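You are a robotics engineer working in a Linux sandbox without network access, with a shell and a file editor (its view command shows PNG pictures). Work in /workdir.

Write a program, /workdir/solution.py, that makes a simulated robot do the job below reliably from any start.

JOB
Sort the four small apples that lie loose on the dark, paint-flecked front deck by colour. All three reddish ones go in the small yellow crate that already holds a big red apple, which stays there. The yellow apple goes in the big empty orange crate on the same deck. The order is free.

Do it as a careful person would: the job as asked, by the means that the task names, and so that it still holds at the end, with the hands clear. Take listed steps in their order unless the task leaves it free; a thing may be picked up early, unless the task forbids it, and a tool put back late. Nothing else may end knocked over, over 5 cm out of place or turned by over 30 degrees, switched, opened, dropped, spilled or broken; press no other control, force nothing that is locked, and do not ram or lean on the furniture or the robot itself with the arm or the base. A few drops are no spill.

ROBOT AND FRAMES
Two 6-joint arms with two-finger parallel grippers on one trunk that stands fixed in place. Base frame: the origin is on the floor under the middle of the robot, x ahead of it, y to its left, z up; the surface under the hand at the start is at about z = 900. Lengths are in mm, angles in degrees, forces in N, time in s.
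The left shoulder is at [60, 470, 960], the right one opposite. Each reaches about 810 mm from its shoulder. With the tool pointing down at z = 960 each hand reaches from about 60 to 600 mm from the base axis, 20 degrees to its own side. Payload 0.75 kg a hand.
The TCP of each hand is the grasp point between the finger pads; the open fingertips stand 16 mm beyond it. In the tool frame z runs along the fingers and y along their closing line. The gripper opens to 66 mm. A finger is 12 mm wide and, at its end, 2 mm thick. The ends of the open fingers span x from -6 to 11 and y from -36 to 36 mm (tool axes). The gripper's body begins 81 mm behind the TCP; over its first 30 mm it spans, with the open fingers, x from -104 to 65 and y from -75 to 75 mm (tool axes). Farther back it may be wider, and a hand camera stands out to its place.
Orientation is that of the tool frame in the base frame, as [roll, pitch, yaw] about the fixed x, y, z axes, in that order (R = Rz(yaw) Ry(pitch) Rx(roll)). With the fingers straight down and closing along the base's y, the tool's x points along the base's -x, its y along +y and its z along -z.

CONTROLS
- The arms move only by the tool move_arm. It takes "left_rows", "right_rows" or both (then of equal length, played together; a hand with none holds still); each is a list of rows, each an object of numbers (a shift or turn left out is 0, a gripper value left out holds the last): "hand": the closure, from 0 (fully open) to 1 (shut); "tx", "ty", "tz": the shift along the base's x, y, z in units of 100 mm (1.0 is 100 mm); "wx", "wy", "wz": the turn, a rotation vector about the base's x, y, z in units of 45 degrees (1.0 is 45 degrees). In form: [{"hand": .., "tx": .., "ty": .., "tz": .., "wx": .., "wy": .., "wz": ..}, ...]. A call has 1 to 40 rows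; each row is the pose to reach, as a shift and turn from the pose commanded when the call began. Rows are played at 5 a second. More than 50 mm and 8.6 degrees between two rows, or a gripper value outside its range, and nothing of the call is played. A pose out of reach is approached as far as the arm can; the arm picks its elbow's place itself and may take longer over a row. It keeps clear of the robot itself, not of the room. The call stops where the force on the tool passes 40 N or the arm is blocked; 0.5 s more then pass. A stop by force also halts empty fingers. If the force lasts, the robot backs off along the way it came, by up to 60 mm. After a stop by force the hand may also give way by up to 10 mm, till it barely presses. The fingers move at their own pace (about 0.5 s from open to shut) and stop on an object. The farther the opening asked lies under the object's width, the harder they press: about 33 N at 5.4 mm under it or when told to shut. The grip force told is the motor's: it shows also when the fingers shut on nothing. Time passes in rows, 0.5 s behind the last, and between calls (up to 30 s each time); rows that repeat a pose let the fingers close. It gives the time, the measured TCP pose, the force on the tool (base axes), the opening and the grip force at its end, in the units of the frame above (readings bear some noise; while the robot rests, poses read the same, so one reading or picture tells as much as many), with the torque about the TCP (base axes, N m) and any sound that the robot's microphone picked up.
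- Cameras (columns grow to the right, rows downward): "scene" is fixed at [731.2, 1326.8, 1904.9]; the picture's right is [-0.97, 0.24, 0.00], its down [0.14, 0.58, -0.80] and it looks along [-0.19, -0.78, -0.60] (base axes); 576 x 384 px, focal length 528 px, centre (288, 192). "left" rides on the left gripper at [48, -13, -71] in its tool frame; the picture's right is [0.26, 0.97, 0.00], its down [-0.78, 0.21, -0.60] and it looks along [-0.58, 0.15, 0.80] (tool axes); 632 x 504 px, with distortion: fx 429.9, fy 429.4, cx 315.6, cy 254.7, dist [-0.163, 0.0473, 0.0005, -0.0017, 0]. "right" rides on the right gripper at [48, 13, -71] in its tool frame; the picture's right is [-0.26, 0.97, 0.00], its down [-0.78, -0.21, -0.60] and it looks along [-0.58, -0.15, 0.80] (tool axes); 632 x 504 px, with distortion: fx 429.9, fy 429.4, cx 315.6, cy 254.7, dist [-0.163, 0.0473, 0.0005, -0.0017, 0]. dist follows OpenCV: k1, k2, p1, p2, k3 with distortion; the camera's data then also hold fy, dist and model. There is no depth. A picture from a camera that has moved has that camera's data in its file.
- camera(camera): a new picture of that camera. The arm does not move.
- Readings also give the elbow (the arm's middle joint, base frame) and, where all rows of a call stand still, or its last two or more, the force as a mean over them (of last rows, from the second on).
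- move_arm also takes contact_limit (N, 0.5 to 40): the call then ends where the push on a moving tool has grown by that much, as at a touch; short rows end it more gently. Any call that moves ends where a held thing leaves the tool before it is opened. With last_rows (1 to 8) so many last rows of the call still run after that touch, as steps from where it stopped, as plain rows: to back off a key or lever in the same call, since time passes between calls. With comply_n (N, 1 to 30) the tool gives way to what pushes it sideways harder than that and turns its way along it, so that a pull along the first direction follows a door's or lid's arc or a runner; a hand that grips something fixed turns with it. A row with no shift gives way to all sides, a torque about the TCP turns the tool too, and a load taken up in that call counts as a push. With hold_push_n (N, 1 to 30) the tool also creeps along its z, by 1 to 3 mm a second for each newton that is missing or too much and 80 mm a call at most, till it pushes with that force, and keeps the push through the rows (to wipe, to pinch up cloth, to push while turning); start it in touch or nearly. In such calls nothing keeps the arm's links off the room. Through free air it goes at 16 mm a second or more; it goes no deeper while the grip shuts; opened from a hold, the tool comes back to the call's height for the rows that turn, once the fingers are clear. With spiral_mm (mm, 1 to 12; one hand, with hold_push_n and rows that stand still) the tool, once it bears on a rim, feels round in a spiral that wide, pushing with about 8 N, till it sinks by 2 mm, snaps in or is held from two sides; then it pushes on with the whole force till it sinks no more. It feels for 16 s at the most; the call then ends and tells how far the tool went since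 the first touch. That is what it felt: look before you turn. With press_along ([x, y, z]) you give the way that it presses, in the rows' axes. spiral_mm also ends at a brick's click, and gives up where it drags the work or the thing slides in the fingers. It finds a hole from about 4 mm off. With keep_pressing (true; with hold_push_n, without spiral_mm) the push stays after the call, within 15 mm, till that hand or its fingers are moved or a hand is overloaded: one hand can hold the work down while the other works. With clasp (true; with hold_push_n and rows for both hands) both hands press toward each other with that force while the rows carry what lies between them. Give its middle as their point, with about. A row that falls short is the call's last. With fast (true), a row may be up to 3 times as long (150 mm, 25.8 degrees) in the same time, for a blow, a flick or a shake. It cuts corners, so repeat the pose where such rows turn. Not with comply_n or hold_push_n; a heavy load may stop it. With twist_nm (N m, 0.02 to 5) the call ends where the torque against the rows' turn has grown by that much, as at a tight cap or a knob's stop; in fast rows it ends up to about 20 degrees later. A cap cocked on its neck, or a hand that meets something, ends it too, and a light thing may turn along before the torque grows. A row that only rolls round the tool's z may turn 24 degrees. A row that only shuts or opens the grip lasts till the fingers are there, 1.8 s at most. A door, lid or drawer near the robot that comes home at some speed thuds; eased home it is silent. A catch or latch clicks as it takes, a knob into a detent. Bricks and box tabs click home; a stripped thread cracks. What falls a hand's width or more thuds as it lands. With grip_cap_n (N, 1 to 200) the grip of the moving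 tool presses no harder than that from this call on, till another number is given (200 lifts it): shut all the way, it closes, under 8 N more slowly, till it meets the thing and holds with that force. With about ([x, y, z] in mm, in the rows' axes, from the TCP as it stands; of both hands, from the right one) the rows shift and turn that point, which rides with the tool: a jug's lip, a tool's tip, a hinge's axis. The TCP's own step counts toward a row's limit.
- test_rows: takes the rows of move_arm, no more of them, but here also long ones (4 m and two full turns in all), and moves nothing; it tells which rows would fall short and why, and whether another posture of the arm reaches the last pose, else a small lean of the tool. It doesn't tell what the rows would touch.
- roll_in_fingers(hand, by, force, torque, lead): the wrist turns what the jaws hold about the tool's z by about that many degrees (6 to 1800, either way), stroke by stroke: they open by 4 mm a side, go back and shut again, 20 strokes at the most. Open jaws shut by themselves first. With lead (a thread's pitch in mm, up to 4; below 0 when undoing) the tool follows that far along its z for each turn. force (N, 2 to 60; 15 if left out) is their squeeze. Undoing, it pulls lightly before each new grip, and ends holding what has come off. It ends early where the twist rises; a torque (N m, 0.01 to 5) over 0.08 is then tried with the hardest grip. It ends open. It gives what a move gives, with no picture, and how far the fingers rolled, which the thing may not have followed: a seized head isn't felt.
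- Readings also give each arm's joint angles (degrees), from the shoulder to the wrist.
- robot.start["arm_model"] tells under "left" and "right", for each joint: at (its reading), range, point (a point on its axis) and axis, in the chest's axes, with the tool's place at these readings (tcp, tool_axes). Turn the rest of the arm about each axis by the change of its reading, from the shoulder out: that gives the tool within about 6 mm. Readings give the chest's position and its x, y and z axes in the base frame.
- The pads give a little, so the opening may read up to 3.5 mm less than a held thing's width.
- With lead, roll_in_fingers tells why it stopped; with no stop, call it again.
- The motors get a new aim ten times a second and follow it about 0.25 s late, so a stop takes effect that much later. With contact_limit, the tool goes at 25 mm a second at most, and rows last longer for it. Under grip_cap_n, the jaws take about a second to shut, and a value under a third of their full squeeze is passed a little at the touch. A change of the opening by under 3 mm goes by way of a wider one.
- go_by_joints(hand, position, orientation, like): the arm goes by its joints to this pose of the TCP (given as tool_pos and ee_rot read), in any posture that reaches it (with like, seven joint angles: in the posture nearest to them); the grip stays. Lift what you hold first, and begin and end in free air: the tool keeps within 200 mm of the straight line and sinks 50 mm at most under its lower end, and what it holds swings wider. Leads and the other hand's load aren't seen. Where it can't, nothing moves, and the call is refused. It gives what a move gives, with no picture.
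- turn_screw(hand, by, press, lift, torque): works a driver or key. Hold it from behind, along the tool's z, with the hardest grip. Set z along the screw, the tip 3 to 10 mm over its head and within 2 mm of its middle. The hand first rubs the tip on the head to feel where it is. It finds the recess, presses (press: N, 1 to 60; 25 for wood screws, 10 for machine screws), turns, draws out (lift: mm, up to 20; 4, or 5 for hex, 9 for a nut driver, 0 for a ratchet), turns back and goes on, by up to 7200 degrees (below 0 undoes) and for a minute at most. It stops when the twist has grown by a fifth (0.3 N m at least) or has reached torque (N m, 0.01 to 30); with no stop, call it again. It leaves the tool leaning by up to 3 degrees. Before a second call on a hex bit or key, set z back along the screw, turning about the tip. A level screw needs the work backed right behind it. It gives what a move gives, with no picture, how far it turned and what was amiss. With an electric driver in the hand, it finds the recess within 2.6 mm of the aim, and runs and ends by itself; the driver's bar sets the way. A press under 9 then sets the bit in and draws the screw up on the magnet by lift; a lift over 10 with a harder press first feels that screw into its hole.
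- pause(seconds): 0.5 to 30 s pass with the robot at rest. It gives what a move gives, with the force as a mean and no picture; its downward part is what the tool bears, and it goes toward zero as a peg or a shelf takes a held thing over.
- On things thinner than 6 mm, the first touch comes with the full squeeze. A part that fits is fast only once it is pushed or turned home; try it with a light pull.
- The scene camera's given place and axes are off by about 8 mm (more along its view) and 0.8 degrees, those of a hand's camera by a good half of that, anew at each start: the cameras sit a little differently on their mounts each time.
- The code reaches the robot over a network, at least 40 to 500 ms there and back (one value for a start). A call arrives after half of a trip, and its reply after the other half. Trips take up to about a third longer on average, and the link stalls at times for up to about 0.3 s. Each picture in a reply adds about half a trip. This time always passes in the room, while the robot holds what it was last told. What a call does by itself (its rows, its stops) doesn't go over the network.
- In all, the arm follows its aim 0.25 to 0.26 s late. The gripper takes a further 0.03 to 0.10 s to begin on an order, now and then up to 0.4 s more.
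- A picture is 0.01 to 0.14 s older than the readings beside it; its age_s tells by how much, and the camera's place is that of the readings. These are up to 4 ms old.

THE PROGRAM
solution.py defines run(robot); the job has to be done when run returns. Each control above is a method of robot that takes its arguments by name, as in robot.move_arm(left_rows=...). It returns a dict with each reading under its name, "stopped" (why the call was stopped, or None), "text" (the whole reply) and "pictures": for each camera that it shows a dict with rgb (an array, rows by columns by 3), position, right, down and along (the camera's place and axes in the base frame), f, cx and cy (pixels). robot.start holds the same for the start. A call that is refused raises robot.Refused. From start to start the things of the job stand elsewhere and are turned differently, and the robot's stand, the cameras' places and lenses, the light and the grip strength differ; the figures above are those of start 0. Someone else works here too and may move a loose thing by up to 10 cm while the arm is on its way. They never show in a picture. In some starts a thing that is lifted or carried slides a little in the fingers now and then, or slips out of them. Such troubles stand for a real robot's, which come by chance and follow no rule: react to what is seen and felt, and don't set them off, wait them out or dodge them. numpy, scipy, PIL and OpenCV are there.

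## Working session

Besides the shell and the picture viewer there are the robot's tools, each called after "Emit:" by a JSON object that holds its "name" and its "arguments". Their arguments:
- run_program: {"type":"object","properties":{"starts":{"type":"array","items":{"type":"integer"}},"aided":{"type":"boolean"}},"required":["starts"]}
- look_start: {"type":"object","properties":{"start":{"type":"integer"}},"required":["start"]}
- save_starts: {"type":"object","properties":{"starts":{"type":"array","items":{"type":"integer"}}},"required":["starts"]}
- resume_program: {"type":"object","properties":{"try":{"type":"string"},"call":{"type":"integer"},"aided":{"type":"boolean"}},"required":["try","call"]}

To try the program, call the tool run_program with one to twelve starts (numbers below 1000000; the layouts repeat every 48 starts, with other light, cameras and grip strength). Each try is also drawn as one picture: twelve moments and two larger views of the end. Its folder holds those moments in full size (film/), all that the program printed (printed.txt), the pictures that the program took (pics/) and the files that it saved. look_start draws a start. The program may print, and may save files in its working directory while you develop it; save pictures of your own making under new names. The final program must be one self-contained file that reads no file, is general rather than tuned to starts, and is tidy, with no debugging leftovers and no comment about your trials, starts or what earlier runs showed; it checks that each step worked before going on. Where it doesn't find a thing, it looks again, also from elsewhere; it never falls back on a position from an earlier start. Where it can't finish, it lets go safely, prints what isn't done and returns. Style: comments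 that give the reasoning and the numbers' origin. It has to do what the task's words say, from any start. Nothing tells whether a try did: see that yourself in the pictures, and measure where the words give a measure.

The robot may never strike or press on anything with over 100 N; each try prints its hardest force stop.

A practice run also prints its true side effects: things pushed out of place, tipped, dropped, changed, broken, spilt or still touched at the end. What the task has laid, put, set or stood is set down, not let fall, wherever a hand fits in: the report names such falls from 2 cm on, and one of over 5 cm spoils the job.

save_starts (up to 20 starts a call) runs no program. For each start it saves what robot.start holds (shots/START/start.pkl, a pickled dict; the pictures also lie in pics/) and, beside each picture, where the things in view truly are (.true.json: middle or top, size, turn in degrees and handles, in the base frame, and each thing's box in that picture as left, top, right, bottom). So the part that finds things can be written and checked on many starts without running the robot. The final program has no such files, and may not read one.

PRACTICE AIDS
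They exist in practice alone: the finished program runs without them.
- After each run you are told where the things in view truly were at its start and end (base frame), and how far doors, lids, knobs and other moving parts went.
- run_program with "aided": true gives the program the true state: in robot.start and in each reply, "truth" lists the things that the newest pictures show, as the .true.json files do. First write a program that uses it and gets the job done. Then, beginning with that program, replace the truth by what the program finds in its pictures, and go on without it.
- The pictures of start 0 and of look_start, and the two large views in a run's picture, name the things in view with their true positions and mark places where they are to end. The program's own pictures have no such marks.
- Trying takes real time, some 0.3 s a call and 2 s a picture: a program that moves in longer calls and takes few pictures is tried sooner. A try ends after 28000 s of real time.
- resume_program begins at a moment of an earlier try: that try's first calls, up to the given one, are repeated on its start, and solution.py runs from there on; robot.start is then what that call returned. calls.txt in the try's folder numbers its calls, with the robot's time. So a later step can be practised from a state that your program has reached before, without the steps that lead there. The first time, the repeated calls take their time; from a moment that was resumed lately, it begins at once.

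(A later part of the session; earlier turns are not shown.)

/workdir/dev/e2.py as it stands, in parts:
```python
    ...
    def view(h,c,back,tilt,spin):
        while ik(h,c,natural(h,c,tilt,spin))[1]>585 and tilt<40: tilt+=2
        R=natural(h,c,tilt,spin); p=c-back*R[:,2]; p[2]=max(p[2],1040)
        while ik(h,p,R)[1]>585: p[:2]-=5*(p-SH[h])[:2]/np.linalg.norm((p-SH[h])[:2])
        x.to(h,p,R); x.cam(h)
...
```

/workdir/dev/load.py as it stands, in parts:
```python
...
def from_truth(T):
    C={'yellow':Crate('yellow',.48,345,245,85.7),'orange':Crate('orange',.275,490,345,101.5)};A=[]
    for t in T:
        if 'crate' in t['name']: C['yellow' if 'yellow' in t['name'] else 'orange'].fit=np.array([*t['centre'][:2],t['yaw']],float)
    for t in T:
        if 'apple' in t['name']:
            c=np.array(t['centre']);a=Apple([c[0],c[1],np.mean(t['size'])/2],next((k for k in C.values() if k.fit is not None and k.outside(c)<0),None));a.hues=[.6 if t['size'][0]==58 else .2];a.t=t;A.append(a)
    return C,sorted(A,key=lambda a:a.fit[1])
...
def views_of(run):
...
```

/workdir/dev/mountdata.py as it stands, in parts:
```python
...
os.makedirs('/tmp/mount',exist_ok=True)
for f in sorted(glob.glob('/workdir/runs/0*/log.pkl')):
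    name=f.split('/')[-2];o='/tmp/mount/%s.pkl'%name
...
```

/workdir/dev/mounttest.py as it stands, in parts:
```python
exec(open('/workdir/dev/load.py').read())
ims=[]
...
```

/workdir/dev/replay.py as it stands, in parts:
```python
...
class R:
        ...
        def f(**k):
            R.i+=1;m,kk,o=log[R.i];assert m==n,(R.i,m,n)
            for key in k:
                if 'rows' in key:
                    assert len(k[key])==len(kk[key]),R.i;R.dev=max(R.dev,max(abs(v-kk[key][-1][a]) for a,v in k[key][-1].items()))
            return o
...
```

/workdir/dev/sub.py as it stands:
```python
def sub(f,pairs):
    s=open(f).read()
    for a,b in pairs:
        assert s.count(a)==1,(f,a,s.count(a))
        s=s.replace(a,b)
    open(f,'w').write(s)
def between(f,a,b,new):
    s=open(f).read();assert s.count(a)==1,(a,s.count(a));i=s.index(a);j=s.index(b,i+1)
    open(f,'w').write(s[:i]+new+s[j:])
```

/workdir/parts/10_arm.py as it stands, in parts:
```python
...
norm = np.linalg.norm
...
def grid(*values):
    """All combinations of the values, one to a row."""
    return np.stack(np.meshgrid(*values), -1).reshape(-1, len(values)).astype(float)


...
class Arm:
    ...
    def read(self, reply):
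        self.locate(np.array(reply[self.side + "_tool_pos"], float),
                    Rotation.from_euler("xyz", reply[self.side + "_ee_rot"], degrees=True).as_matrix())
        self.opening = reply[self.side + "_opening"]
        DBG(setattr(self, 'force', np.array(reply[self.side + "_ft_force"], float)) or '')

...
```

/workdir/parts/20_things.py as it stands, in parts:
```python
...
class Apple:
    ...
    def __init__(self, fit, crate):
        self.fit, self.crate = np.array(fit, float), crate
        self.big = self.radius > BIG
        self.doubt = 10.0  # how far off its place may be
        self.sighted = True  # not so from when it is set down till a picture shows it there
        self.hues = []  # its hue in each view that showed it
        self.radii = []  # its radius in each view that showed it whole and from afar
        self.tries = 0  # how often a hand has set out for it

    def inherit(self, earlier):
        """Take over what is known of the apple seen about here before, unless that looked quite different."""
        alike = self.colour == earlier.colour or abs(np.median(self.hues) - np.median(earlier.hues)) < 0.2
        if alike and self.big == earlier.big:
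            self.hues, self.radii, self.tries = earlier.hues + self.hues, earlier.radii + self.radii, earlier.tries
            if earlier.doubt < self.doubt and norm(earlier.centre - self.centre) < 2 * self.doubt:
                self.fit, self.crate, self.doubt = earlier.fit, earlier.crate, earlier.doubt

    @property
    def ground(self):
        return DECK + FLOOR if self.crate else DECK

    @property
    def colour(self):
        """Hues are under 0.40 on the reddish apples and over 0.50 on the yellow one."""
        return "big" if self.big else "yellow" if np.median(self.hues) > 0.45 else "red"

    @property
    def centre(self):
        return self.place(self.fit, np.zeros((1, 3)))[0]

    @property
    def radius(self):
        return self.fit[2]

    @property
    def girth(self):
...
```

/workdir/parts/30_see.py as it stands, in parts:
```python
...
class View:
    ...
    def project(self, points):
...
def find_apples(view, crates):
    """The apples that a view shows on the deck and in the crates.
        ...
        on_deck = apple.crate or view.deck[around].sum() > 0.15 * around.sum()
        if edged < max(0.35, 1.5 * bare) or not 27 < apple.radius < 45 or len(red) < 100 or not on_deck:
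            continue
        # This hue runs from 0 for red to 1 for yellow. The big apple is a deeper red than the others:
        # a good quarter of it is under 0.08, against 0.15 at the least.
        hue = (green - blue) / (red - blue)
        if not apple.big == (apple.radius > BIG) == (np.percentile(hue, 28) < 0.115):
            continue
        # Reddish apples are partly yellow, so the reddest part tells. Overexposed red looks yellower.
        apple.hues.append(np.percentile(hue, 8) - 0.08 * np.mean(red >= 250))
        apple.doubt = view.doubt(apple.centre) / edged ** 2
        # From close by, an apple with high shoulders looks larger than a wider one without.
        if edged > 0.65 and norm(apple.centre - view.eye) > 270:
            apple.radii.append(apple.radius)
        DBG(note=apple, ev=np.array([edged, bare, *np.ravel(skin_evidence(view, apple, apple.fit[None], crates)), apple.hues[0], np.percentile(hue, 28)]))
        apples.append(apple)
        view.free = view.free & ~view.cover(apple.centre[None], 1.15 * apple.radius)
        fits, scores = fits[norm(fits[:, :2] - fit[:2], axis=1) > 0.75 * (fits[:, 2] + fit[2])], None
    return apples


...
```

```bash
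cd /workdir; grep -E "mount|calib|RELERR|SETBACK" runs/022_start110/dbg.txt | cut -c1-220; for s in 220 221; do echo == $s; grep -E "map|SETBACK|calib" runs/022_start$s/dbg.txt | cut -c1-330; done; echo == 108; grep -E "map|SETBACK|short|down|loose" runs/022_start108/dbg.txt | cut -c1-250
```

```text
#16 mount right [-6.5 -2.6 17.1  0.8  0.1 -0. ] [74.5 70.2]
#32 mount left [-1.8  0.1 -3.3  0.3  0.9 -0. ] [63.8 59.6]
#33 calib [-1.3 -0.1 -0.2  3.6  1.5  1.3  3.7  0.1  1.  -0.4 -0.1  0. ] [-1.  -0.  -0.3  3.  -2.7 -1.4 -7.4  0.8 -1.2  0.1 -0.3 -0. ] [array([ 653.6, -168.6,   89.6]), array([540.8, 407.9, 160.3])] TRUE [-2.6 -1.4  0.4] 
#50   held  RELERR [6.3 4.5 1.8] tilt 4
#58   down  [-0.8  0.1 -0.9] [2.5 4.7 5. ] 56.0 RELERR [6.7 5.5 2.8] tilt 2
#79   held  RELERR [ 1.1 -1.2 -0.1] tilt 0
#87   down  [ 1.4 -1.2  3.3] [-17.5  -7.4   1.1] 56.6 RELERR [ 1.7 -1.5 -1.5] tilt 2
#109   held  RELERR [-4.  -2.8 -0.9] tilt 0
#118   down  [-0.3 -0.2  3.1] [-5.1 -2.4  5.4] 54.8 RELERR [-4.2 -2.7 -1. ] tilt 8
#139   held  RELERR [ 1.4 -0.5  2.1] tilt 4
#149   down  [ 1.5 -1.   0.4] [-22.6 -15.1  -3.5] 62.8 RELERR [ 0.4 -1.5  1.5] tilt 7
#176   held  RELERR [ 2.8 -1.6  0.9] tilt 3
#185   down  [-0.4  1.3  0.7] [2.3 0.6 8.1] 55.6 RELERR [ 3.2 -0.1 -0.3] tilt 3
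== 220
#30 calib [ 0.  -0.2  0.2  0.6 -2.8  2.9 -3.7 -0.5  0.8 -0.2  0.2  0.1] [-1.   0.1 -0.3  3.2 -1.   0.6 -2.  -1.   1.6 -0.  -0.6  0. ] [array([ 683.9, -240.2,    3.7]), array([531.4, 370.5, 156.8])] TRUE [-4.9 -1.8  0.3] [-3.4 -2.5  0.2]
#31 map r[ 438. -328.   32.]±4 r[420. -93.  32.]±4 y[431.  27.  30.]±4 r[ 446. -249.   33.]±4 b@y[ 590. -296.   41.]±4
#60 map r[ 438. -328.   32.]±4 r[420. -93.  32.]±4 r[ 448. -250.   33.]±4 b@y[ 585. -295.   41.]±4 y@o[544. 331.  30.]±4
#90 map r[ 438. -328.   32.]±4 r[ 448. -250.   33.]±4 r@o[558. 298.  29.]±34 b@y[ 585. -295.   41.]±4 y@o[544. 331.  30.]±4 r@y[ 613. -202.   32.]±4
#120 map r[ 448. -250.   33.]±4 r@o[558. 298.  29.]±34 b@y[ 585. -295.   41.]±4 r@y[ 742. -235.   32.]±4 y@o[544. 331.  30.]±4 r@y[ 613. -202.   32.]±4
#151 map r@o[558. 299.  32.]±31 r@y[ 742. -235.   32.]±4 r@y[ 614. -201.   32.]±4 y@o[544. 331.  30.]±4 b@y[ 586. -295.   41.]±4 r@y[ 686. -183.   35.]±4
#156 SETBACK a closer look shows no red apple there [(array([ 550.2,  313.7, 1043.4]), array([-16.7,   4.2,  -4.1])), (array([ 296.4, -471. , 1186.3]), array([12.4,  1.7, 11. ]))]
#157 map y@o[544. 330.  29.]±3 b@y[ 585. -295.   41.]±4 r@y[ 742. -235.   32.]±4 r@y[ 685. -180.   33.]±4 r@y[ 614. -201.   32.]±4
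#160 map y@o[544. 330.  29.]±3 b@y[ 586. -295.   41.]±4 r@y[ 742. -235.   32.]±4 r@y[ 685. -180.   33.]±4 r@y[ 614. -201.   32.]±4
== 221
#38 calib [ 0.4 -0.  -0.2 -0.7 -1.3 -6.4 -4.  -1.9  0.1 -0.1 -0.5 -0.1] [ 1.5 -0.   0.2 -4.1  1.2 -2.4  3.5  1.6  6.   0.1 -0.  -0.1] [array([ 686.3, -170.7,   90.2]), array([670.4, 379.2, 170.8])] TRUE [-2.3  0.7 -0.2] [ 1.6 -1.2  0.2]
#39 map y[465. 106.  30.]±5 r[468. -96.  32.]±4 r[ 461. -300.   32.]±4 r[ 499. -187.   33.]±5 b@y[ 731. -265.   39.]±5
#70 map r[468. -97.  32.]±4 r[ 461. -300.   32.]±4 r[ 499. -187.   33.]±5 y@o[586. 434.  30.]±4 b@y[ 732. -265.   39.]±4
#103 map r[ 461. -300.   32.]±4 r[ 499. -184.   33.]±3 r@y[ 644. -272.   31.]±4 y@o[586. 434.  30.]±4 b@y[ 732. -265.   39.]±4
#133 map r[ 499. -184.   33.]±3 y@o[586. 434.  30.]±4 b@y[ 732. -265.   39.]±4 r@y[ 693. -129.   33.]±4 r@y[ 644. -274.   32.]±4
#168 map r@o[581. 444.  28.]±12 r@y[ 645. -273.   32.]±4 b@y[ 732. -265.   39.]±4 r@y[ 693. -129.   33.]±4 r@y[ 653. -188.   34.]±5
#172 SETBACK a closer look shows no red apple there [(array([ 565.6,  455.3, 1040.7]), array([-18.2,  -0.4,  -5.4])), (array([ 294.8, -469.6, 1187.5]), array([11.3, -0.2,  9.7]))]
#173 map r@o[586. 435.  30.]±3 r@y[ 645. -273.   32.]±4 b@y[ 732. -265.   39.]±4 r@y[ 693. -129.   33.]±4 r@y[ 653. -189.   35.]±5
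#175 SETBACK a closer look shows no red apple there [(array([ 577.3,  453.2, 1041. ]), array([-21.9,  -2.6,  -8. ])), (array([ 294.8, -469.6, 1187.5]), array([11.3, -0.2,  9.7]))]
#176 map y@o[586. 435.  30.]±3 r@y[ 645. -273.   32.]±4 b@y[ 732. -265.   39.]±4 r@y[ 693. -129.   33.]±4 r@y[ 653. -189.   35.]±5
#179 map y@o[586. 435.  30.]±3 r@y[ 645. -273.   32.]±4 b@y[ 732. -265.   39.]±4 r@y[ 693. -129.   33.]±4 r@y[ 653. -189.   35.]±5
== 108
#34 map r[ 463. -207.   32.]±8 y[472.  57.  30.]±6 r[ 450. -299.   33.]±5 r[ 461. -384.   33.]±6 b@y[ 705. -393.   42.]±6
#58 SETBACK the apple has slid by 6 mm in the fingers [ 495.1  395.2 1060.1] [18.6 -2.9  6. ] 52.8
#62 SETBACK the apple has slid by 8 mm in the fingers [ 355.8  326.  1061.5] [12.5 -6.2  5.5] 52.8
#66 SETBACK the apple has slid by 8 mm in the fingers [ 536.9  412.9 1061.3] [-18.4   0.9  -9.6] 52.8
#70 SETBACK the apple has slid by 8 mm in the fingers [ 479.7  352.3 1061.4] [17.3 -3.4  4.7] 52.8
#74 SETBACK the apple has slid by 8 mm in the fingers [ 560.5  400.8 1060.5] [-19.    0.6  -8.9] 52.8
#78 SETBACK the apple has slid by 8 mm in the fingers [ 331.9  332.3 1060.8] [11.9 -2.9  6.1] 52.8
#89 map r[ 463. -206.   32.]±8 y[472.  58.  30.]±4 r[ 450. -299.   33.]±5 r[ 461. -384.   33.]±6 b@y[ 705. -393.   42.]±6
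#110 SETBACK the apple has slid by 8 mm in the fingers [ 616.4 -356.  1043.5] [-25.1  -5.6 -10.9] 57.8
#117   down  [-0.1 -1.2  3.8] [ 6.9  1.3 12.1] 57.8 RELERR [-2.7  1.5 -1.2] tilt 1
#123 map r[ 463. -206.   32.]±8 y[472.  58.  30.]±4 r[ 450. -299.   33.]±5 r@y[ 625. -349.   33.]±4 b@y[ 705. -393.   42.]±6
#148   down  [-1.4 -0.  -0.2] [4.3 2.7 7.4] 56.0 RELERR [2.1 0.4 0.6] tilt 1
#155 map r[ 450. -299.   33.]±5 y[472.  58.  30.]±4 r@y[ 625. -349.   33.]±4 r@y[ 631. -264.   31.]±4 b@y[ 705. -393.   42.]±6
#179   down  [-1.7  0.6  0.7] [-21.2  -8.4  -0.3] 63.8 RELERR [5.1 2.9 1.7] tilt 8
#182   loose? 57.0
#187 map y[472.  58.  30.]±4 r@y[ 630. -264.   31.]±4 r@y[ 625. -349.   33.]±4 r@y[ 696. -218.   33.]±4 b@y[ 705. -393.   42.]±6
#213   down  [ 0.1  0.4 -0.6] [ 2.4 -0.3  6.7] 53.8 RELERR [3.4 0.1 3.6] tilt 4
#218 map r@y[ 630. -264.   31.]±4 r@y[ 625. -349.   33.]±4 y@o[474. 389.  29.]±4 r@y[ 696. -218.   33.]±4 b@y[ 705. -393.   42.]±6
#220 map r@y[ 630. -264.   31.]±4 r@y[ 625. -349.   33.]±4 y@o[474. 389.  29.]±4 r@y[ 696. -218.   33.]±4 b@y[ 705. -393.   42.]±6
```

```bash
cd /workdir && cat > /tmp/h.py <<'E'
exec(open('/workdir/dev/load.py').read())
log,V=views_of('022_start221');ims=[]
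for v in V:
    if v.n<60: continue
    A=find_apples(v,v.C)
    for a in A:
        if a.crate is v.C[1]: print(v.n,v.is_scene,a.fit,'doubt %.0f'%a.doubt,np.array2string(a.ev,precision=2))
    if v.n in(69,70,103,133,168,172,173,175,176,179):
        c=v.project(np.array([586,434,934.])).astype(int);h=30 if v.is_scene else 130
        im=np.pad(v.rgb[...,::-1].astype('u1'),((h,h),(h,h),(0,0)))[c[1]:c[1]+2*h,c[0]:c[0]+2*h]
        im=cv2.resize(im,(360,360),interpolation=cv2.INTER_NEAREST);cv2.putText(im,str(v.n),(5,20),0,.7,(255,255,255),2);ims.append(im)
cv2.imwrite('g.png',util.grid(ims,5))
E
python /tmp/h.py
```

```text
69 False [585.9 433.7  29.8] doubt 4 [1.   0.   1.   1.   0.   0.53 0.62]
70 True [583.6 441.8  28.8] doubt 11 [0.79 0.21 1.   1.   0.   0.49 0.52]
77 True [583.  443.2  28.4] doubt 14 [0.71 0.29 1.   1.   0.   0.48 0.52]
92 True [581.1 445.   27.7] doubt 13 [0.72 0.28 1.   1.   0.   0.48 0.53]
103 True [581.6 444.8  27.9] doubt 13 [0.74 0.26 1.   1.   0.   0.48 0.52]
110 True [581.6 444.8  27.9] doubt 13 [0.74 0.26 1.   1.   0.   0.48 0.53]
124 True [582.5 443.3  28.3] doubt 15 [0.68 0.32 1.   1.   0.   0.48 0.52]
133 True [583.  443.2  28.4] doubt 14 [0.71 0.29 1.   1.   0.   0.48 0.52]
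142 True [581.7 443.8  28.1] doubt 13 [0.72 0.28 1.   1.   0.   0.48 0.52]
155 True [593.9 420.9  34.5] doubt 17 [0.63 0.37 1.   0.86 0.   0.29 0.46]
168 True [581.5 444.   28. ] doubt 12 [0.75 0.25 1.   1.   0.   0.48 0.53]
172 False [586.  434.9  29.6] doubt 3 [1.   0.   1.   1.   0.   0.55 0.72]
173 True [593.4 420.4  34.4] doubt 13 [0.72 0.28 1.   0.82 0.   0.3  0.47]
175 False [586.1 434.6  29.7] doubt 3 [1.   0.   1.   1.   0.   0.54 0.71]
176 True [582.9 442.6  28.5] doubt 12 [0.77 0.23 1.   1.   0.   0.49 0.52]
179 True [583.1 442.6  28.3] doubt 15 [0.67 0.33 1.   1.   0.   0.48 0.52]
```

View /workdir/g.png

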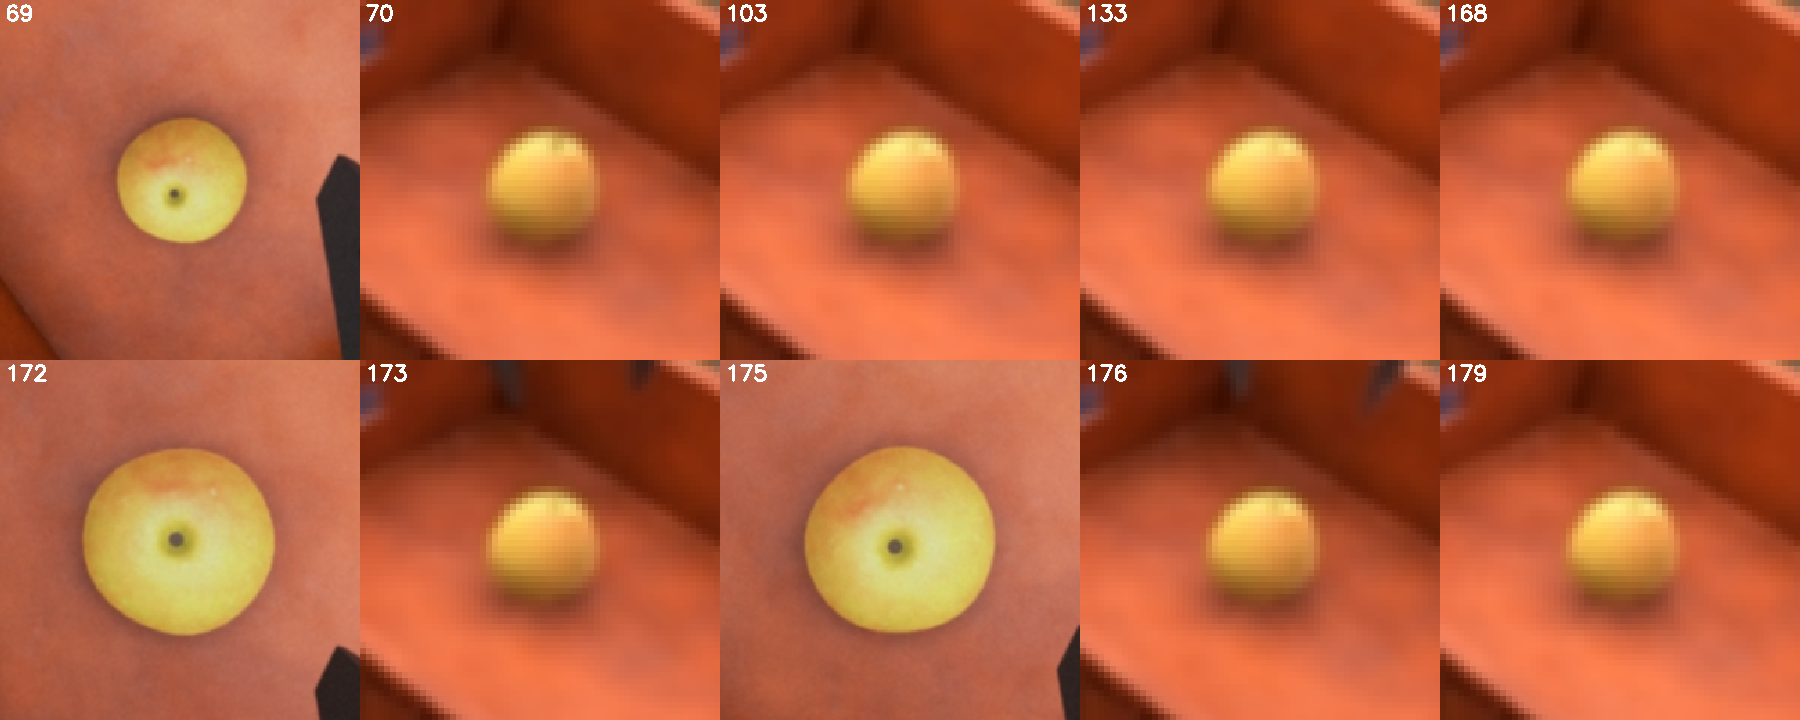

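```bash
cd /workdir && cat dev/replay.py; df -h /workdir /tmp | cat; cat > dev/hues.py <<'E'
exec(open('/workdir/dev/load.py').read())
import os
os.makedirs('/tmp/hues',exist_ok=True)
runs=[f.split('/')[-2] for f in sorted(glob.glob('/workdir/runs/0*/log.pkl'))]
for run in runs[::-1][int(sys.argv[1])::2]:
    if run[:3] in('017','018') or os.path.exists('/tmp/hues/'+run):continue
    log,V=views_of(run);out=[]
    for v in V:
        if any(c.fit is None for c in v.C) or not v.T:continue
        for a in find_apples(v,v.C):
            t=min([t for t in v.T if 'apple' in t['name']],key=lambda t:norm(t['centre']-a.centre))
            out.append((v.n,v.is_scene,a.doubt,a.hues[0],a.radius,t['size'][0],norm(t['centre']-a.centre),-1 if a.crate is None else v.C.index(a.crate),a.ev[0],a.ev[3]))
    pickle.dump(out,open('/tmp/hues/'+run,'wb'));del log,V
E
export OMP_NUM_THREADS=1; (timeout 560 python dev/hues.py 0 & timeout 560 python dev/hues.py 1; wait); ls /tmp/hues | wc -l
```

```text
# replays a logged run through the parts, measuring memory peaks per function
import sys;sys.path.insert(0,'/workdir/dev')
import load as L,pickle,tracemalloc,resource,time,numpy as np
log,_=pickle.load(open(f'/workdir/runs/{sys.argv[1]}/log.pkl','rb'));del _
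print('rss after load',resource.getrusage(0).ru_maxrss//1024)
class R:
    class Refused(Exception):pass
    start=log[0][2];i=0;dev=0
    def __getattr__(s,n):
        def f(**k):
            R.i+=1;m,kk,o=log[R.i];assert m==n,(R.i,m,n)
            for key in k:
                if 'rows' in key:
                    assert len(k[key])==len(kk[key]),R.i;R.dev=max(R.dev,max(abs(v-kk[key][-1][a]) for a,v in k[key][-1].items()))
            return o
        return f
peaks={};cpu={}
def wrap(n):
    f=getattr(L,n)
    def g(*a,**k):
        base=tracemalloc.get_traced_memory()[0];tracemalloc.reset_peak();t=time.process_time();r=f(*a,**k);cpu[n]=cpu.get(n,0)+time.process_time()-t
        peaks[n]=max(peaks.get(n,(0,0)),((tracemalloc.get_traced_memory()[1]-base)>>20,base>>20));return r
    setattr(L,n,g)
for n in 'find_crate find_apples find_held find_mount align plan_grasps plan_release plan_look'.split():wrap(n)
if len(sys.argv)>2:tracemalloc.start()
job=L.Job(R())
try: job.run()
except AssertionError as e: print('diverged',e)
a=[a for a in job.apples if a.colour=='red'][0];arm=job.arms[1];th=job.things(but=a)
A,c=L.plan_grasps(arm,a,th,None);L.plan_release(arm,job.crates[0].floor(),th,a.girth,False,2,A[:,2],c)
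print(peaks,{k:round(v) for k,v in cpu.items()},'dev',R.dev,'rss',resource.getrusage(0).ru_maxrss//1024,'cpu',time.process_time())
Filesystem      Size  Used Avail Use% Mounted on
/dev/vda        252G   13G   69G  16% /
/dev/vda        252G   13G   69G  16% /
18
```

```bash
cd /workdir && export OMP_NUM_THREADS=1; (python dev/hues.py 0 & python dev/hues.py 1; wait); ls /tmp/hues | wc -l
```

```text
Still running in the background as job /tmp/bash_jobs.1000/49e80b326126 (pid 9981).
```

```bash
cd /workdir && ls /tmp/hues | wc -l; cat > /tmp/hs.py <<'E'
import pickle,glob,numpy as np
np.set_printoptions(suppress=True,precision=2,linewidth=200)
R=[];N=[]
for f in sorted(glob.glob('/tmp/hues/*')):
    o=pickle.load(open(f,'rb'));R+=o;N+=[f[10:]]*len(o)
R=np.array(R,float);N=np.array(N)
n,sc,doubt,hue,rad,size,err,crate,edged,fruit=R.T
for s in(0,1):
  for c in(-1,0,1):
    for lo,hi in((0,5),(5,8),(8,12),(12,18),(18,999)):
        m=(sc==s)&(doubt>=lo)&(doubt<hi)&(crate==c)&(rad<37);ok=m&(err<35)
        r=ok&(size>58)&(size<70);y=ok&(size==58)
        print('scene' if s else 'hand ',['Y','O','deck'][c],(lo,hi),'red',r.sum(),np.percentile(hue[r],[50,99,100]) if r.any() else '',(hue[r]>.45).sum(),'| yellow',y.sum(),np.percentile(hue[y],[0,1,50]) if y.any() else '',(hue[y]<.45).sum(),'| phantom',(m&~ok).sum(),'big as small',(ok&(size>70)).sum())
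for i in np.where((sc==0)&(rad<37)&(doubt<10)&((size==58)&(hue<.5)|(size>58)&(hue>.4)))[0]:print(N[i],R[i])
E
python /tmp/hs.py
```

```text
60
hand  deck (0, 5) red 452 [0.24 0.34 0.37] 0 | yellow 118 [0.47 0.48 0.56] 0 | phantom 0 big as small 0
hand  deck (5, 8) red 294 [0.23 0.39 0.43] 0 | yellow 57 [0.51 0.51 0.61] 0 | phantom 0 big as small 0
hand  deck (8, 12) red 192 [0.21 0.39 0.43] 0 | yellow 53 [0.45 0.48 0.67] 0 | phantom 0 big as small 0
hand  deck (12, 18) red 158 [0.23 0.4  0.43] 0 | yellow 22 [0.47 0.48 0.59] 0 | phantom 0 big as small 0
hand  deck (18, 999) red 229 [0.24 0.43 0.48] 1 | yellow 79 [0.46 0.47 0.58] 0 | phantom 1 big as small 0
hand  Y (0, 5) red 266 [0.2  0.32 0.34] 0 | yellow 0  0 | phantom 0 big as small 0
hand  Y (5, 8) red 82 [0.24 0.34 0.38] 0 | yellow 0  0 | phantom 0 big as small 0
hand  Y (8, 12) red 30 [0.24 0.31 0.32] 0 | yellow 0  0 | phantom 0 big as small 0
hand  Y (12, 18) red 26 [0.23 0.37 0.39] 0 | yellow 0  0 | phantom 0 big as small 0
hand  Y (18, 999) red 52 [0.22 0.32 0.34] 0 | yellow 0  0 | phantom 0 big as small 0
hand  O (0, 5) red 0  0 | yellow 66 [0.47 0.47 0.54] 0 | phantom 0 big as small 0
hand  O (5, 8) red 0  0 | yellow 2 [0.48 0.48 0.54] 0 | phantom 0 big as small 0
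hand  O (8, 12) red 0  0 | yellow 0  0 | phantom 0 big as small 0
hand  O (12, 18) red 0  0 | yellow 0  0 | phantom 0 big as small 0
hand  O (18, 999) red 0  0 | yellow 0  0 | phantom 0 big as small 0
scene deck (0, 5) red 535 [0.24 0.35 0.36] 0 | yellow 103 [0.51 0.51 0.56] 0 | phantom 2 big as small 0
scene deck (5, 8) red 618 [0.24 0.39 0.4 ] 0 | yellow 150 [0.52 0.53 0.6 ] 0 | phantom 13 big as small 0
scene deck (8, 12) red 307 [0.23 0.3  0.4 ] 0 | yellow 49 [0.52 0.52 0.55] 0 | phantom 15 big as small 0
scene deck (12, 18) red 115 [0.24 0.39 0.39] 0 | yellow 8 [0.49 0.49 0.52] 0 | phantom 4 big as small 0
scene deck (18, 999) red 120 [0.25 0.42 0.43] 0 | yellow 4 [0.5  0.5  0.66] 0 | phantom 3 big as small 0
scene Y (0, 5) red 133 [0.23 0.35 0.36] 0 | yellow 0  0 | phantom 0 big as small 0
scene Y (5, 8) red 208 [0.22 0.36 0.39] 0 | yellow 0  0 | phantom 0 big as small 4
scene Y (8, 12) red 199 [0.22 0.39 0.39] 0 | yellow 0  0 | phantom 0 big as small 0
scene Y (12, 18) red 126 [0.23 0.32 0.32] 0 | yellow 0  0 | phantom 0 big as small 0
scene Y (18, 999) red 137 [0.23 0.39 0.4 ] 0 | yellow 0  0 | phantom 0 big as small 2
scene O (0, 5) red 0  0 | yellow 327 [0.48 0.48 0.56] 0 | phantom 0 big as small 0
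scene O (5, 8) red 0  0 | yellow 145 [0.47 0.49 0.54] 0 | phantom 0 big as small 0
scene O (8, 12) red 0  0 | yellow 69 [0.34 0.44 0.54] 1 | phantom 0 big as small 0
scene O (12, 18) red 0  0 | yellow 88 [0.29 0.3  0.54] 2 | phantom 0 big as small 0
scene O (18, 999) red 0  0 | yellow 17 [0.19 0.19 0.49] 3 | phantom 1 big as small 0
015_start98 [158.     0.     2.76   0.5   29.03  58.     1.45  -1.     1.     1.  ]
016_start100 [34.    0.    5.4   0.42 28.72 66.    6.87 -1.    0.92  1.  ]
016_start100 [34.    0.    6.31  0.43 28.15 66.    7.89 -1.    0.86  1.  ]
016_start106 [40.    0.    2.79  0.49 29.13 58.    2.88 -1.    1.    1.  ]
016_start106 [48.    0.    2.71  0.48 29.12 58.    2.93 -1.    1.    1.  ]
016_start107 [65.    0.    3.95  0.49 29.34 58.    3.52  1.    1.    1.  ]
016_start109 [41.    0.    2.79  0.48 29.29 58.    4.12 -1.    1.    1.  ]
016_start109 [67.    0.    4.09  0.47 29.58 58.    7.81  1.    1.    1.  ]
016_start111 [41.    0.    2.75  0.48 29.51 58.    0.66 -1.    1.    1.  ]
016_start111 [44.    0.    2.69  0.48 29.42 58.    0.88 -1.    1.    1.  ]
019_start101 [39.    0.    2.76  0.49 29.03 58.    1.75 -1.    1.    1.  ]
019_start101 [69.    0.    3.94  0.47 29.45 58.    0.83  1.    1.    1.  ]
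019_start24 [41.    0.    2.75  0.5  29.25 58.    5.06 -1.    1.    1.  ]
019_start24 [66.    0.    3.97  0.47 29.49 58.    5.46  1.    1.    1.  ]
019_start72 [34.    0.    9.05  0.5  30.14 58.    4.   -1.    0.96  1.  ]
019_start75 [66.    0.    3.93  0.48 29.56 58.    1.53  1.    1.    1.  ]
019_start98 [38.    0.    2.75  0.5  28.98 58.    1.23 -1.    1.    1.  ]
020_start144 [67.    0.    4.19  0.48 29.5  58.    3.82  1.    1.    1.  ]
020_start146 [39.    0.    2.84  0.5  29.28 58.    0.88 -1.    1.    1.  ]
020_start152 [67.    0.    3.93  0.48 29.64 58.    3.23  1.    1.    1.  ]
020_start158 [40.    0.    2.88  0.47 28.98 58.    3.88 -1.    1.    1.  ]
020_start160 [65.    0.    3.96  0.48 29.49 58.    1.91  1.    1.    1.  ]
021_start103 [96.    0.    5.36  0.48 30.17 58.    5.09  1.    0.87  1.  ]
021_start106 [37.    0.    2.8   0.5  29.11 58.    2.91 -1.    1.    1.  ]
021_start110 [39.    0.    2.66  0.49 30.09 58.    7.76 -1.    1.    1.  ]
021_start110 [347.     0.     4.07   0.5   29.11  58.     4.35  -1.     1.     1.  ]
021_start110 [376.     0.     3.93   0.47  29.29  58.     1.06   1.     1.     1.  ]
021_start73 [36.    0.    8.73  0.45 30.37 58.    1.72 -1.    0.97  1.  ]
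021_start79 [40.    0.    2.74  0.48 29.37 58.    3.59 -1.    1.    1.  ]
021_start96 [58.    0.    4.21  0.47 29.67 58.    0.36  1.    1.    1.  ]
022_start110 [33.    0.    9.94  0.5  30.16 58.    4.99 -1.    0.93  1.  ]
022_start110 [164.     0.     2.83   0.48  28.91  58.     3.48  -1.     1.     1.  ]
022_start110 [190.     0.     4.03   0.48  29.21  58.     3.66   1.     1.     1.  ]
022_start219 [65.    0.    3.91  0.48 29.6  58.    1.64  1.    1.    1.  ]
022_start220 [156.     0.     2.9    0.49  29.38  58.     4.71   1.     1.     1.  ]
022_start222 [39.    0.    2.82  0.5  29.36 58.    1.22 -1.    1.    1.  ]
022_start222 [65.    0.    3.99  0.49 29.47 58.    3.97  1.    1.    1.  ]
022_start223 [41.    0.    2.78  0.49 29.39 58.    3.81 -1.    1.    1.  ]
```

```bash
cd /workdir && sleep 5; pkill -f dev/hues.py; sed -i 's#/tmp/hues#/tmp/hues2#g; s#a.ev\[0\],a.ev\[3\]))#a.ev[0],a.ev[3],skin_colours(v,a,v.C).round().astype("u1")))#' dev/hues.py && export OMP_NUM_THREADS=1; (python dev/hues.py 0 & python dev/hues.py 1; wait); ls /tmp/hues2 | wc -l
```

```text
Still running in the background as job /tmp/bash_jobs.1000/340a92ebacd0 (pid 10221).
```

```bash
cd /workdir && sleep 400; ls /tmp/hues2 | wc -l; cat > /tmp/hs2.py <<'E'
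import pickle,glob,numpy as np
np.set_printoptions(suppress=True,precision=2,linewidth=200)
R=[];N=[];S=[]
for f in sorted(glob.glob('/tmp/hues2/*')):
    o=pickle.load(open(f,'rb'));R+=[x[:-1] for x in o];S+=[x[-1].astype(float) for x in o];N+=[f[11:]]*len(o)
R=np.array(R,float);N=np.array(N)
n,sc,doubt,hue,rad,size,err,crate,edged,fruit=R.T
ok=(rad<37)&(err<35)&(size<70)
H=[(s[:,1]-s[:,2])/(s[:,0]-s[:,2]) for s in S];sat=np.array([np.mean(s[:,0]>=250) for s in S])
for pc in (5,8,12,16,20,28):
  P=np.array([np.percentile(h,pc) for h in H])
  for k in (0.04,.08,.15):
    h=P-k*sat;out=[]
    for m in (ok&(doubt<4.5)&(sc==0),ok&(doubt<8),ok&(doubt<12)):
        out+=[h[m&(size>58)].max(),h[m&(size==58)].min()]
    W={0:[],1:[]};M={0:[],1:[]}
    for run in set(N):
        for sz in(58,60,61,66):
            i=np.where(ok&(N==run)&(size==sz))[0];w=doubt[i]**-2.;run_mean=np.cumsum(w*h[i])/np.cumsum(w)
            j=np.where((doubt[i]<3.6)&(sc[i]==0))[0]
            if len(j):W[sz==58]+=list(run_mean[j[0]:]);M[sz==58]+=[np.median(h[i[:q+1]]) for q in range(j[0],len(i))]
    print(pc,k,np.array(out),'wmean',np.array([max(W[0]),min(W[1])]),'median',np.array([max(M[0]),min(M[1])]))
E
python /tmp/hs2.py
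```

```text
54
5 0.04 [0.37 0.47 0.4  0.38 0.4  0.31] wmean [0.33 0.5 ] median [0.38 0.49]
5 0.08 [0.35 0.45 0.39 0.38 0.4  0.31] wmean [0.32 0.48] median [0.38 0.48]
5 0.15 [0.33 0.39 0.39 0.38 0.4  0.3 ] wmean [0.32 0.43] median [0.38 0.45]
8 0.04 [0.4  0.49 0.43 0.47 0.43 0.34] wmean [0.34 0.52] median [0.4  0.49]
8 0.08 [0.37 0.47 0.41 0.47 0.42 0.34] wmean [0.34 0.5 ] median [0.4  0.48]
8 0.15 [0.35 0.41 0.41 0.41 0.42 0.34] wmean [0.34 0.45] median [0.4  0.46]
12 0.04 [0.42 0.51 0.46 0.49 0.46 0.4 ] wmean [0.36 0.53] median [0.41 0.5 ]
12 0.08 [0.39 0.48 0.42 0.48 0.45 0.4 ] wmean [0.36 0.52] median [0.41 0.49]
12 0.15 [0.37 0.43 0.42 0.43 0.45 0.39] wmean [0.35 0.48] median [0.41 0.47]
16 0.04 [0.43 0.53 0.49 0.5  0.49 0.44] wmean [0.38 0.55] median [0.42 0.5 ]
16 0.08 [0.4  0.5  0.45 0.49 0.46 0.44] wmean [0.37 0.53] median [0.42 0.49]
16 0.15 [0.38 0.45 0.43 0.45 0.46 0.43] wmean [0.37 0.5 ] median [0.42 0.47]
20 0.04 [0.44 0.55 0.51 0.51 0.51 0.49] wmean [0.39 0.56] median [0.43 0.5 ]
20 0.08 [0.41 0.52 0.47 0.49 0.48 0.48] wmean [0.38 0.54] median [0.43 0.49]
20 0.15 [0.4  0.46 0.44 0.46 0.48 0.44] wmean [0.38 0.51] median [0.43 0.48]
28 0.04 [0.46 0.59 0.55 0.52 0.55 0.51] wmean [0.41 0.58] median [0.45 0.52]
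28 0.08 [0.43 0.56 0.51 0.51 0.51 0.5 ] wmean [0.41 0.57] median [0.45 0.5 ]
28 0.15 [0.43 0.51 0.47 0.49 0.49 0.45] wmean [0.4  0.54] median [0.45 0.49]
```

```bash
cd /workdir && python - <<'E'
import sys;sys.path.insert(0,'dev')
from sub import *
sub('parts/20_things.py',[("""        self.hues = []  # its hue in each view that showed it
""","""        self.hues = []  # its hue in each view that showed it, with the doubt in that view
"""),
("""        \"\"\"Take over what is known of the apple seen about here before, unless that looked quite different.\"\"\"
        alike = self.colour == earlier.colour or abs(np.median(self.hues) - np.median(earlier.hues)) < 0.2
""","""        \"\"\"Take over what is known of the apple seen about here before, unless a good view shows another.\"\"\"
        alike = self.colour == earlier.colour or abs(self.hue - earlier.hue) < 0.2 or self.doubt > 8
"""),
("""    @property
    def colour(self):
        \"\"\"Hues are under 0.40 on the reddish apples and over 0.50 on the yellow one.\"\"\"
        return "big" if self.big else "yellow" if np.median(self.hues) > 0.45 else "red"
""","""    @property
    def hue(self):
        \"\"\"A poor view may take in some of the ground, or miss the apple's red side, so it counts little.\"\"\"
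        hues, doubts = np.transpose(self.hues)
        return np.average(hues, weights=doubts ** -2)

    @property
    def colour(self):
        \"\"\"The hue is under 0.40 on the reddish apples and over 0.50 on the yellow one.\"\"\"
        return "big" if self.big else "yellow" if self.hue > 0.45 else "red"
""")])
sub('parts/30_see.py',[("""        # Reddish apples are partly yellow, so the reddest part tells. Overexposed red looks yellower.
        apple.hues.append(np.percentile(hue, 8) - 0.08 * np.mean(red >= 250))
        apple.doubt = view.doubt(apple.centre) / edged ** 2
""","""        apple.doubt = view.doubt(apple.centre) / edged ** 2
        # Reddish apples are partly yellow, so the reddest sixth tells. Overexposed red looks yellower.
        apple.hues.append((np.percentile(hue, 16) - 0.08 * np.mean(red >= 250), apple.doubt))
"""),("apple.hues[0], np.perc","apple.hue, np.perc")])
sub('dev/load.py',[("a.hues=[.6 if t['size'][0]==58 else .2]","a.hues=[(.6 if t['size'][0]==58 else .2,4.)]")])
E
grep -n "hues" parts/*.py | cut -c1-160; sleep 100; ls /tmp/hues2 | wc -l; python /tmp/hs2.py | grep "^16"; cat >> /tmp/hs2.py <<'E'
for i in np.where((rad<37)&(err>=35))[0]:print(N[i],R[i])
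E
python /tmp/hs2.py | grep start
```

```text
parts/20_things.py:90:        self.hues = []  # its hue in each view that showed it, with the doubt in that view
parts/20_things.py:98:            self.hues, self.radii, self.tries = earlier.hues + self.hues, earlier.radii + self.radii, earlier.tries
parts/20_things.py:109:        hues, doubts = np.transpose(self.hues)
parts/20_things.py:110:        return np.average(hues, weights=doubts ** -2)
parts/30_see.py:254:        apple.hues.append((np.percentile(hue, 16) - 0.08 * np.mean(red >= 250), apple.doubt))
59
16 0.04 [0.43 0.53 0.49 0.5  0.49 0.44] wmean [0.38 0.55] median [0.42 0.5 ]
16 0.08 [0.4  0.5  0.45 0.49 0.46 0.44] wmean [0.37 0.53] median [0.42 0.49]
16 0.15 [0.38 0.45 0.45 0.45 0.46 0.43] wmean [0.37 0.5 ] median [0.42 0.47]
016_start96 [ 3.    1.    7.99  0.19 31.12 60.   37.1  -1.    0.91  1.  ]
016_start96 [ 3.    1.    9.94  0.23 31.76 61.   42.59 -1.    0.89  1.  ]
016_start96 [ 3.    1.   17.27  0.38 31.46 66.   43.11 -1.    0.64  0.93]
016_start96 [28.    1.    8.    0.2  31.12 60.   37.2  -1.    0.91  1.  ]
016_start96 [28.    1.    9.95  0.23 31.71 61.   43.05 -1.    0.89  1.  ]
016_start96 [28.    1.   18.55  0.39 30.93 66.   44.92 -1.    0.62  1.  ]
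020_start160 [ 3.    1.    8.88  0.12 30.67 61.   35.33 -1.    0.93  1.  ]
020_start160 [ 3.    1.   11.54  0.3  31.85 66.   41.2  -1.    0.77  1.  ]
020_start160 [33.    1.   31.34  0.42 31.79 66.   38.7  -1.    0.47  1.  ]
021_start103 [135.     0.    29.56   0.22  35.79  61.    72.61  -1.     0.68   0.82]
021_start110 [ 3.    1.   10.58  0.13 32.58 61.   37.86 -1.    0.87  1.  ]
021_start110 [33.    1.   10.57  0.13 32.57 61.   37.75 -1.    0.87  1.  ]
021_start79 [ 3.    1.    6.81  0.14 32.07 60.   38.4  -1.    1.    1.  ]
021_start79 [ 3.    1.    8.16  0.29 35.18 66.   36.69 -1.    0.98  1.  ]
021_start79 [ 3.    1.   11.26  0.22 32.3  61.   53.33 -1.    0.9   1.  ]
021_start79 [34.    1.    7.93  0.29 35.25 66.   36.6  -1.    1.    1.  ]
021_start79 [34.    1.    6.8   0.14 31.95 60.   37.67 -1.    1.    1.  ]
021_start79 [34.    1.   11.26  0.22 32.34 61.   53.14 -1.    0.9   1.  ]
021_start96 [ 3.    1.    7.99  0.19 31.11 60.   37.12 -1.    0.91  1.  ]
021_start96 [ 3.    1.    9.94  0.23 31.76 61.   42.59 -1.    0.89  1.  ]
021_start96 [ 3.    1.   17.27  0.38 31.46 66.   43.11 -1.    0.64  0.93]
021_start96 [28.    1.    8.    0.2  31.12 60.   37.2  -1.    0.91  1.  ]
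021_start96 [28.    1.    9.94  0.23 31.76 61.   42.93 -1.    0.89  1.  ]
021_start96 [28.    1.   18.55  0.39 30.93 66.   44.92 -1.    0.62  1.  ]
021_start99 [ 3.    1.    8.53  0.22 32.65 61.   35.65 -1.    0.95  1.  ]
021_start99 [34.    1.    8.53  0.22 32.65 61.   35.65 -1.    0.95  1.  ]
022_start110 [ 3.    1.   10.58  0.13 32.58 61.   37.86 -1.    0.87  1.  ]
022_start110 [33.    1.   10.58  0.13 32.57 61.   37.75 -1.    0.87  1.  ]
022_start219 [ 3.    1.    5.71  0.26 34.11 66.   39.33 -1.    0.99  1.  ]
022_start219 [ 3.    1.    4.47  0.7  30.4  58.   35.83 -1.    1.    1.  ]
022_start219 [ 3.    1.    5.13  0.25 31.36 60.   45.01 -1.    0.98  1.  ]
022_start219 [ 3.    1.    7.51  0.24 31.51 61.   52.18 -1.    0.92  1.  ]
022_start219 [33.    1.    5.71  0.27 34.16 66.   39.11 -1.    0.99  1.  ]
022_start219 [33.    1.    4.48  0.7  30.44 58.   35.72 -1.    1.    1.  ]
022_start219 [33.    1.    7.05  0.25 31.57 61.   52.25 -1.    0.95  1.  ]
022_start219 [33.    1.    5.01  0.25 31.13 60.   45.36 -1.    0.99  1.  ]
022_start220 [126.     1.    33.69   0.19  28.91  58.    39.9    1.     0.39   0.07]
022_start222 [ 4.    1.   14.72  0.17 33.   61.   37.68 -1.    0.81  1.  ]
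022_start222 [34.    1.   16.36  0.17 33.07 61.   37.43 -1.    0.77  1.  ]
```

```bash
cd /workdir && cat dev/caltest.py; grep -h " calib " runs/0{15,16,17,18,19,20,21,22}_*/dbg.txt | python -c "
import sys,re,numpy as np
np.set_printoptions(suppress=True,precision=1,linewidth=200)
E=[]
for l in sys.stdin:
    for m in re.findall(r'\[([^\[\]]*)\]',l)[:2]:E.append([float(x) for x in m.split()])
E=np.array([e for e in E if len(e)==12]);print(len(E),E.std(0),np.abs(E).max(0),sep='\n')"
```

```text
exec(open('/workdir/dev/load.py').read())
import os
def DBG(*a,note=None,ev=None,**k):
    if note is not None:note.ev=ev
    elif a and a[0] in('align','try'):print('  ',*a)
def setup(run):
    log=pickle.load(open(f'/workdir/runs/{run}/log.pkl','rb'))[0];job=Job(Fake(log[0][2]));A={a.side:a for a in job.arms};S={'left':[],'right':[]};T={};scenes=[]
    for i,(n,k,o) in enumerate(log):
        for t in o.get('truth') or []:T[t['size'][0]]=t
        if n=='camera' and k['camera']!='scene':
            a=A[k['camera']];a.robot.camera=lambda camera,o=o:o;pic=a.photograph();S[a.side].append((pic,a.q))
        elif n=='camera':
            job.robot.camera=lambda camera,o=o:o;scenes.append(job.scene_view())
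            if len(scenes)==2:break
        else:
            for a in job.arms:a.read(o)
    job.scene=scenes[0];job.scenes=scenes
    for c in job.crates:c.fit=find_crate([job.scene],c)[0]
    job.note_apples(job.scene)
    looks={}
    for h in('right','left'):
        a=A[h];a.mount(*find_mount(a,[p for p,q in S[h]]));looks[a]=[(job.hand_view(a,p,q),q) for p,q in S[h]]
    return job,looks,list(T.values())
def draw(job,looks,scene,errors,things,f='g.png'):
    ims=[show(v.placed(*a.camera(q,errors[a])),things) for a in looks for v,q in looks[a]]
    s=np.zeros_like(ims[0]);s[:384,:576]=show(scene,things)
    cv2.imwrite(f,np.vstack([np.hstack(r) for r in(ims[:3],ims[3:6],ims[6:]+[s])]))
if __name__=='__main__':
  for run in sys.argv[1:]:
    job,looks,T=setup(run);print(run)
    for a in looks:print(a.side,[q.round() for v,q in looks[a]],rough_error(a,looks[a],job.things()))
    t=time.time();
    if 'WRONG' in os.environ:job.crates[1].fit=np.array([575,420,82.])
    views,errors=align(job.scene,looks,job.crates,job.apples);scene=views[0];print([(c.off_by(f),sh) for c in job.crates for f,sh in [find_crate(views,c)]]);print(time.time()-t,*errors.values())
    draw(job,looks,scene,errors,job.things())
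186
[0.7 0.2 0.3 2.2 1.5 2.4 2.9 2.1 2.  0.2 0.2 0.1]
[2.1 0.8 1.3 5.4 3.7 6.4 9.4 6.2 7.9 0.6 1.  0.1]
```

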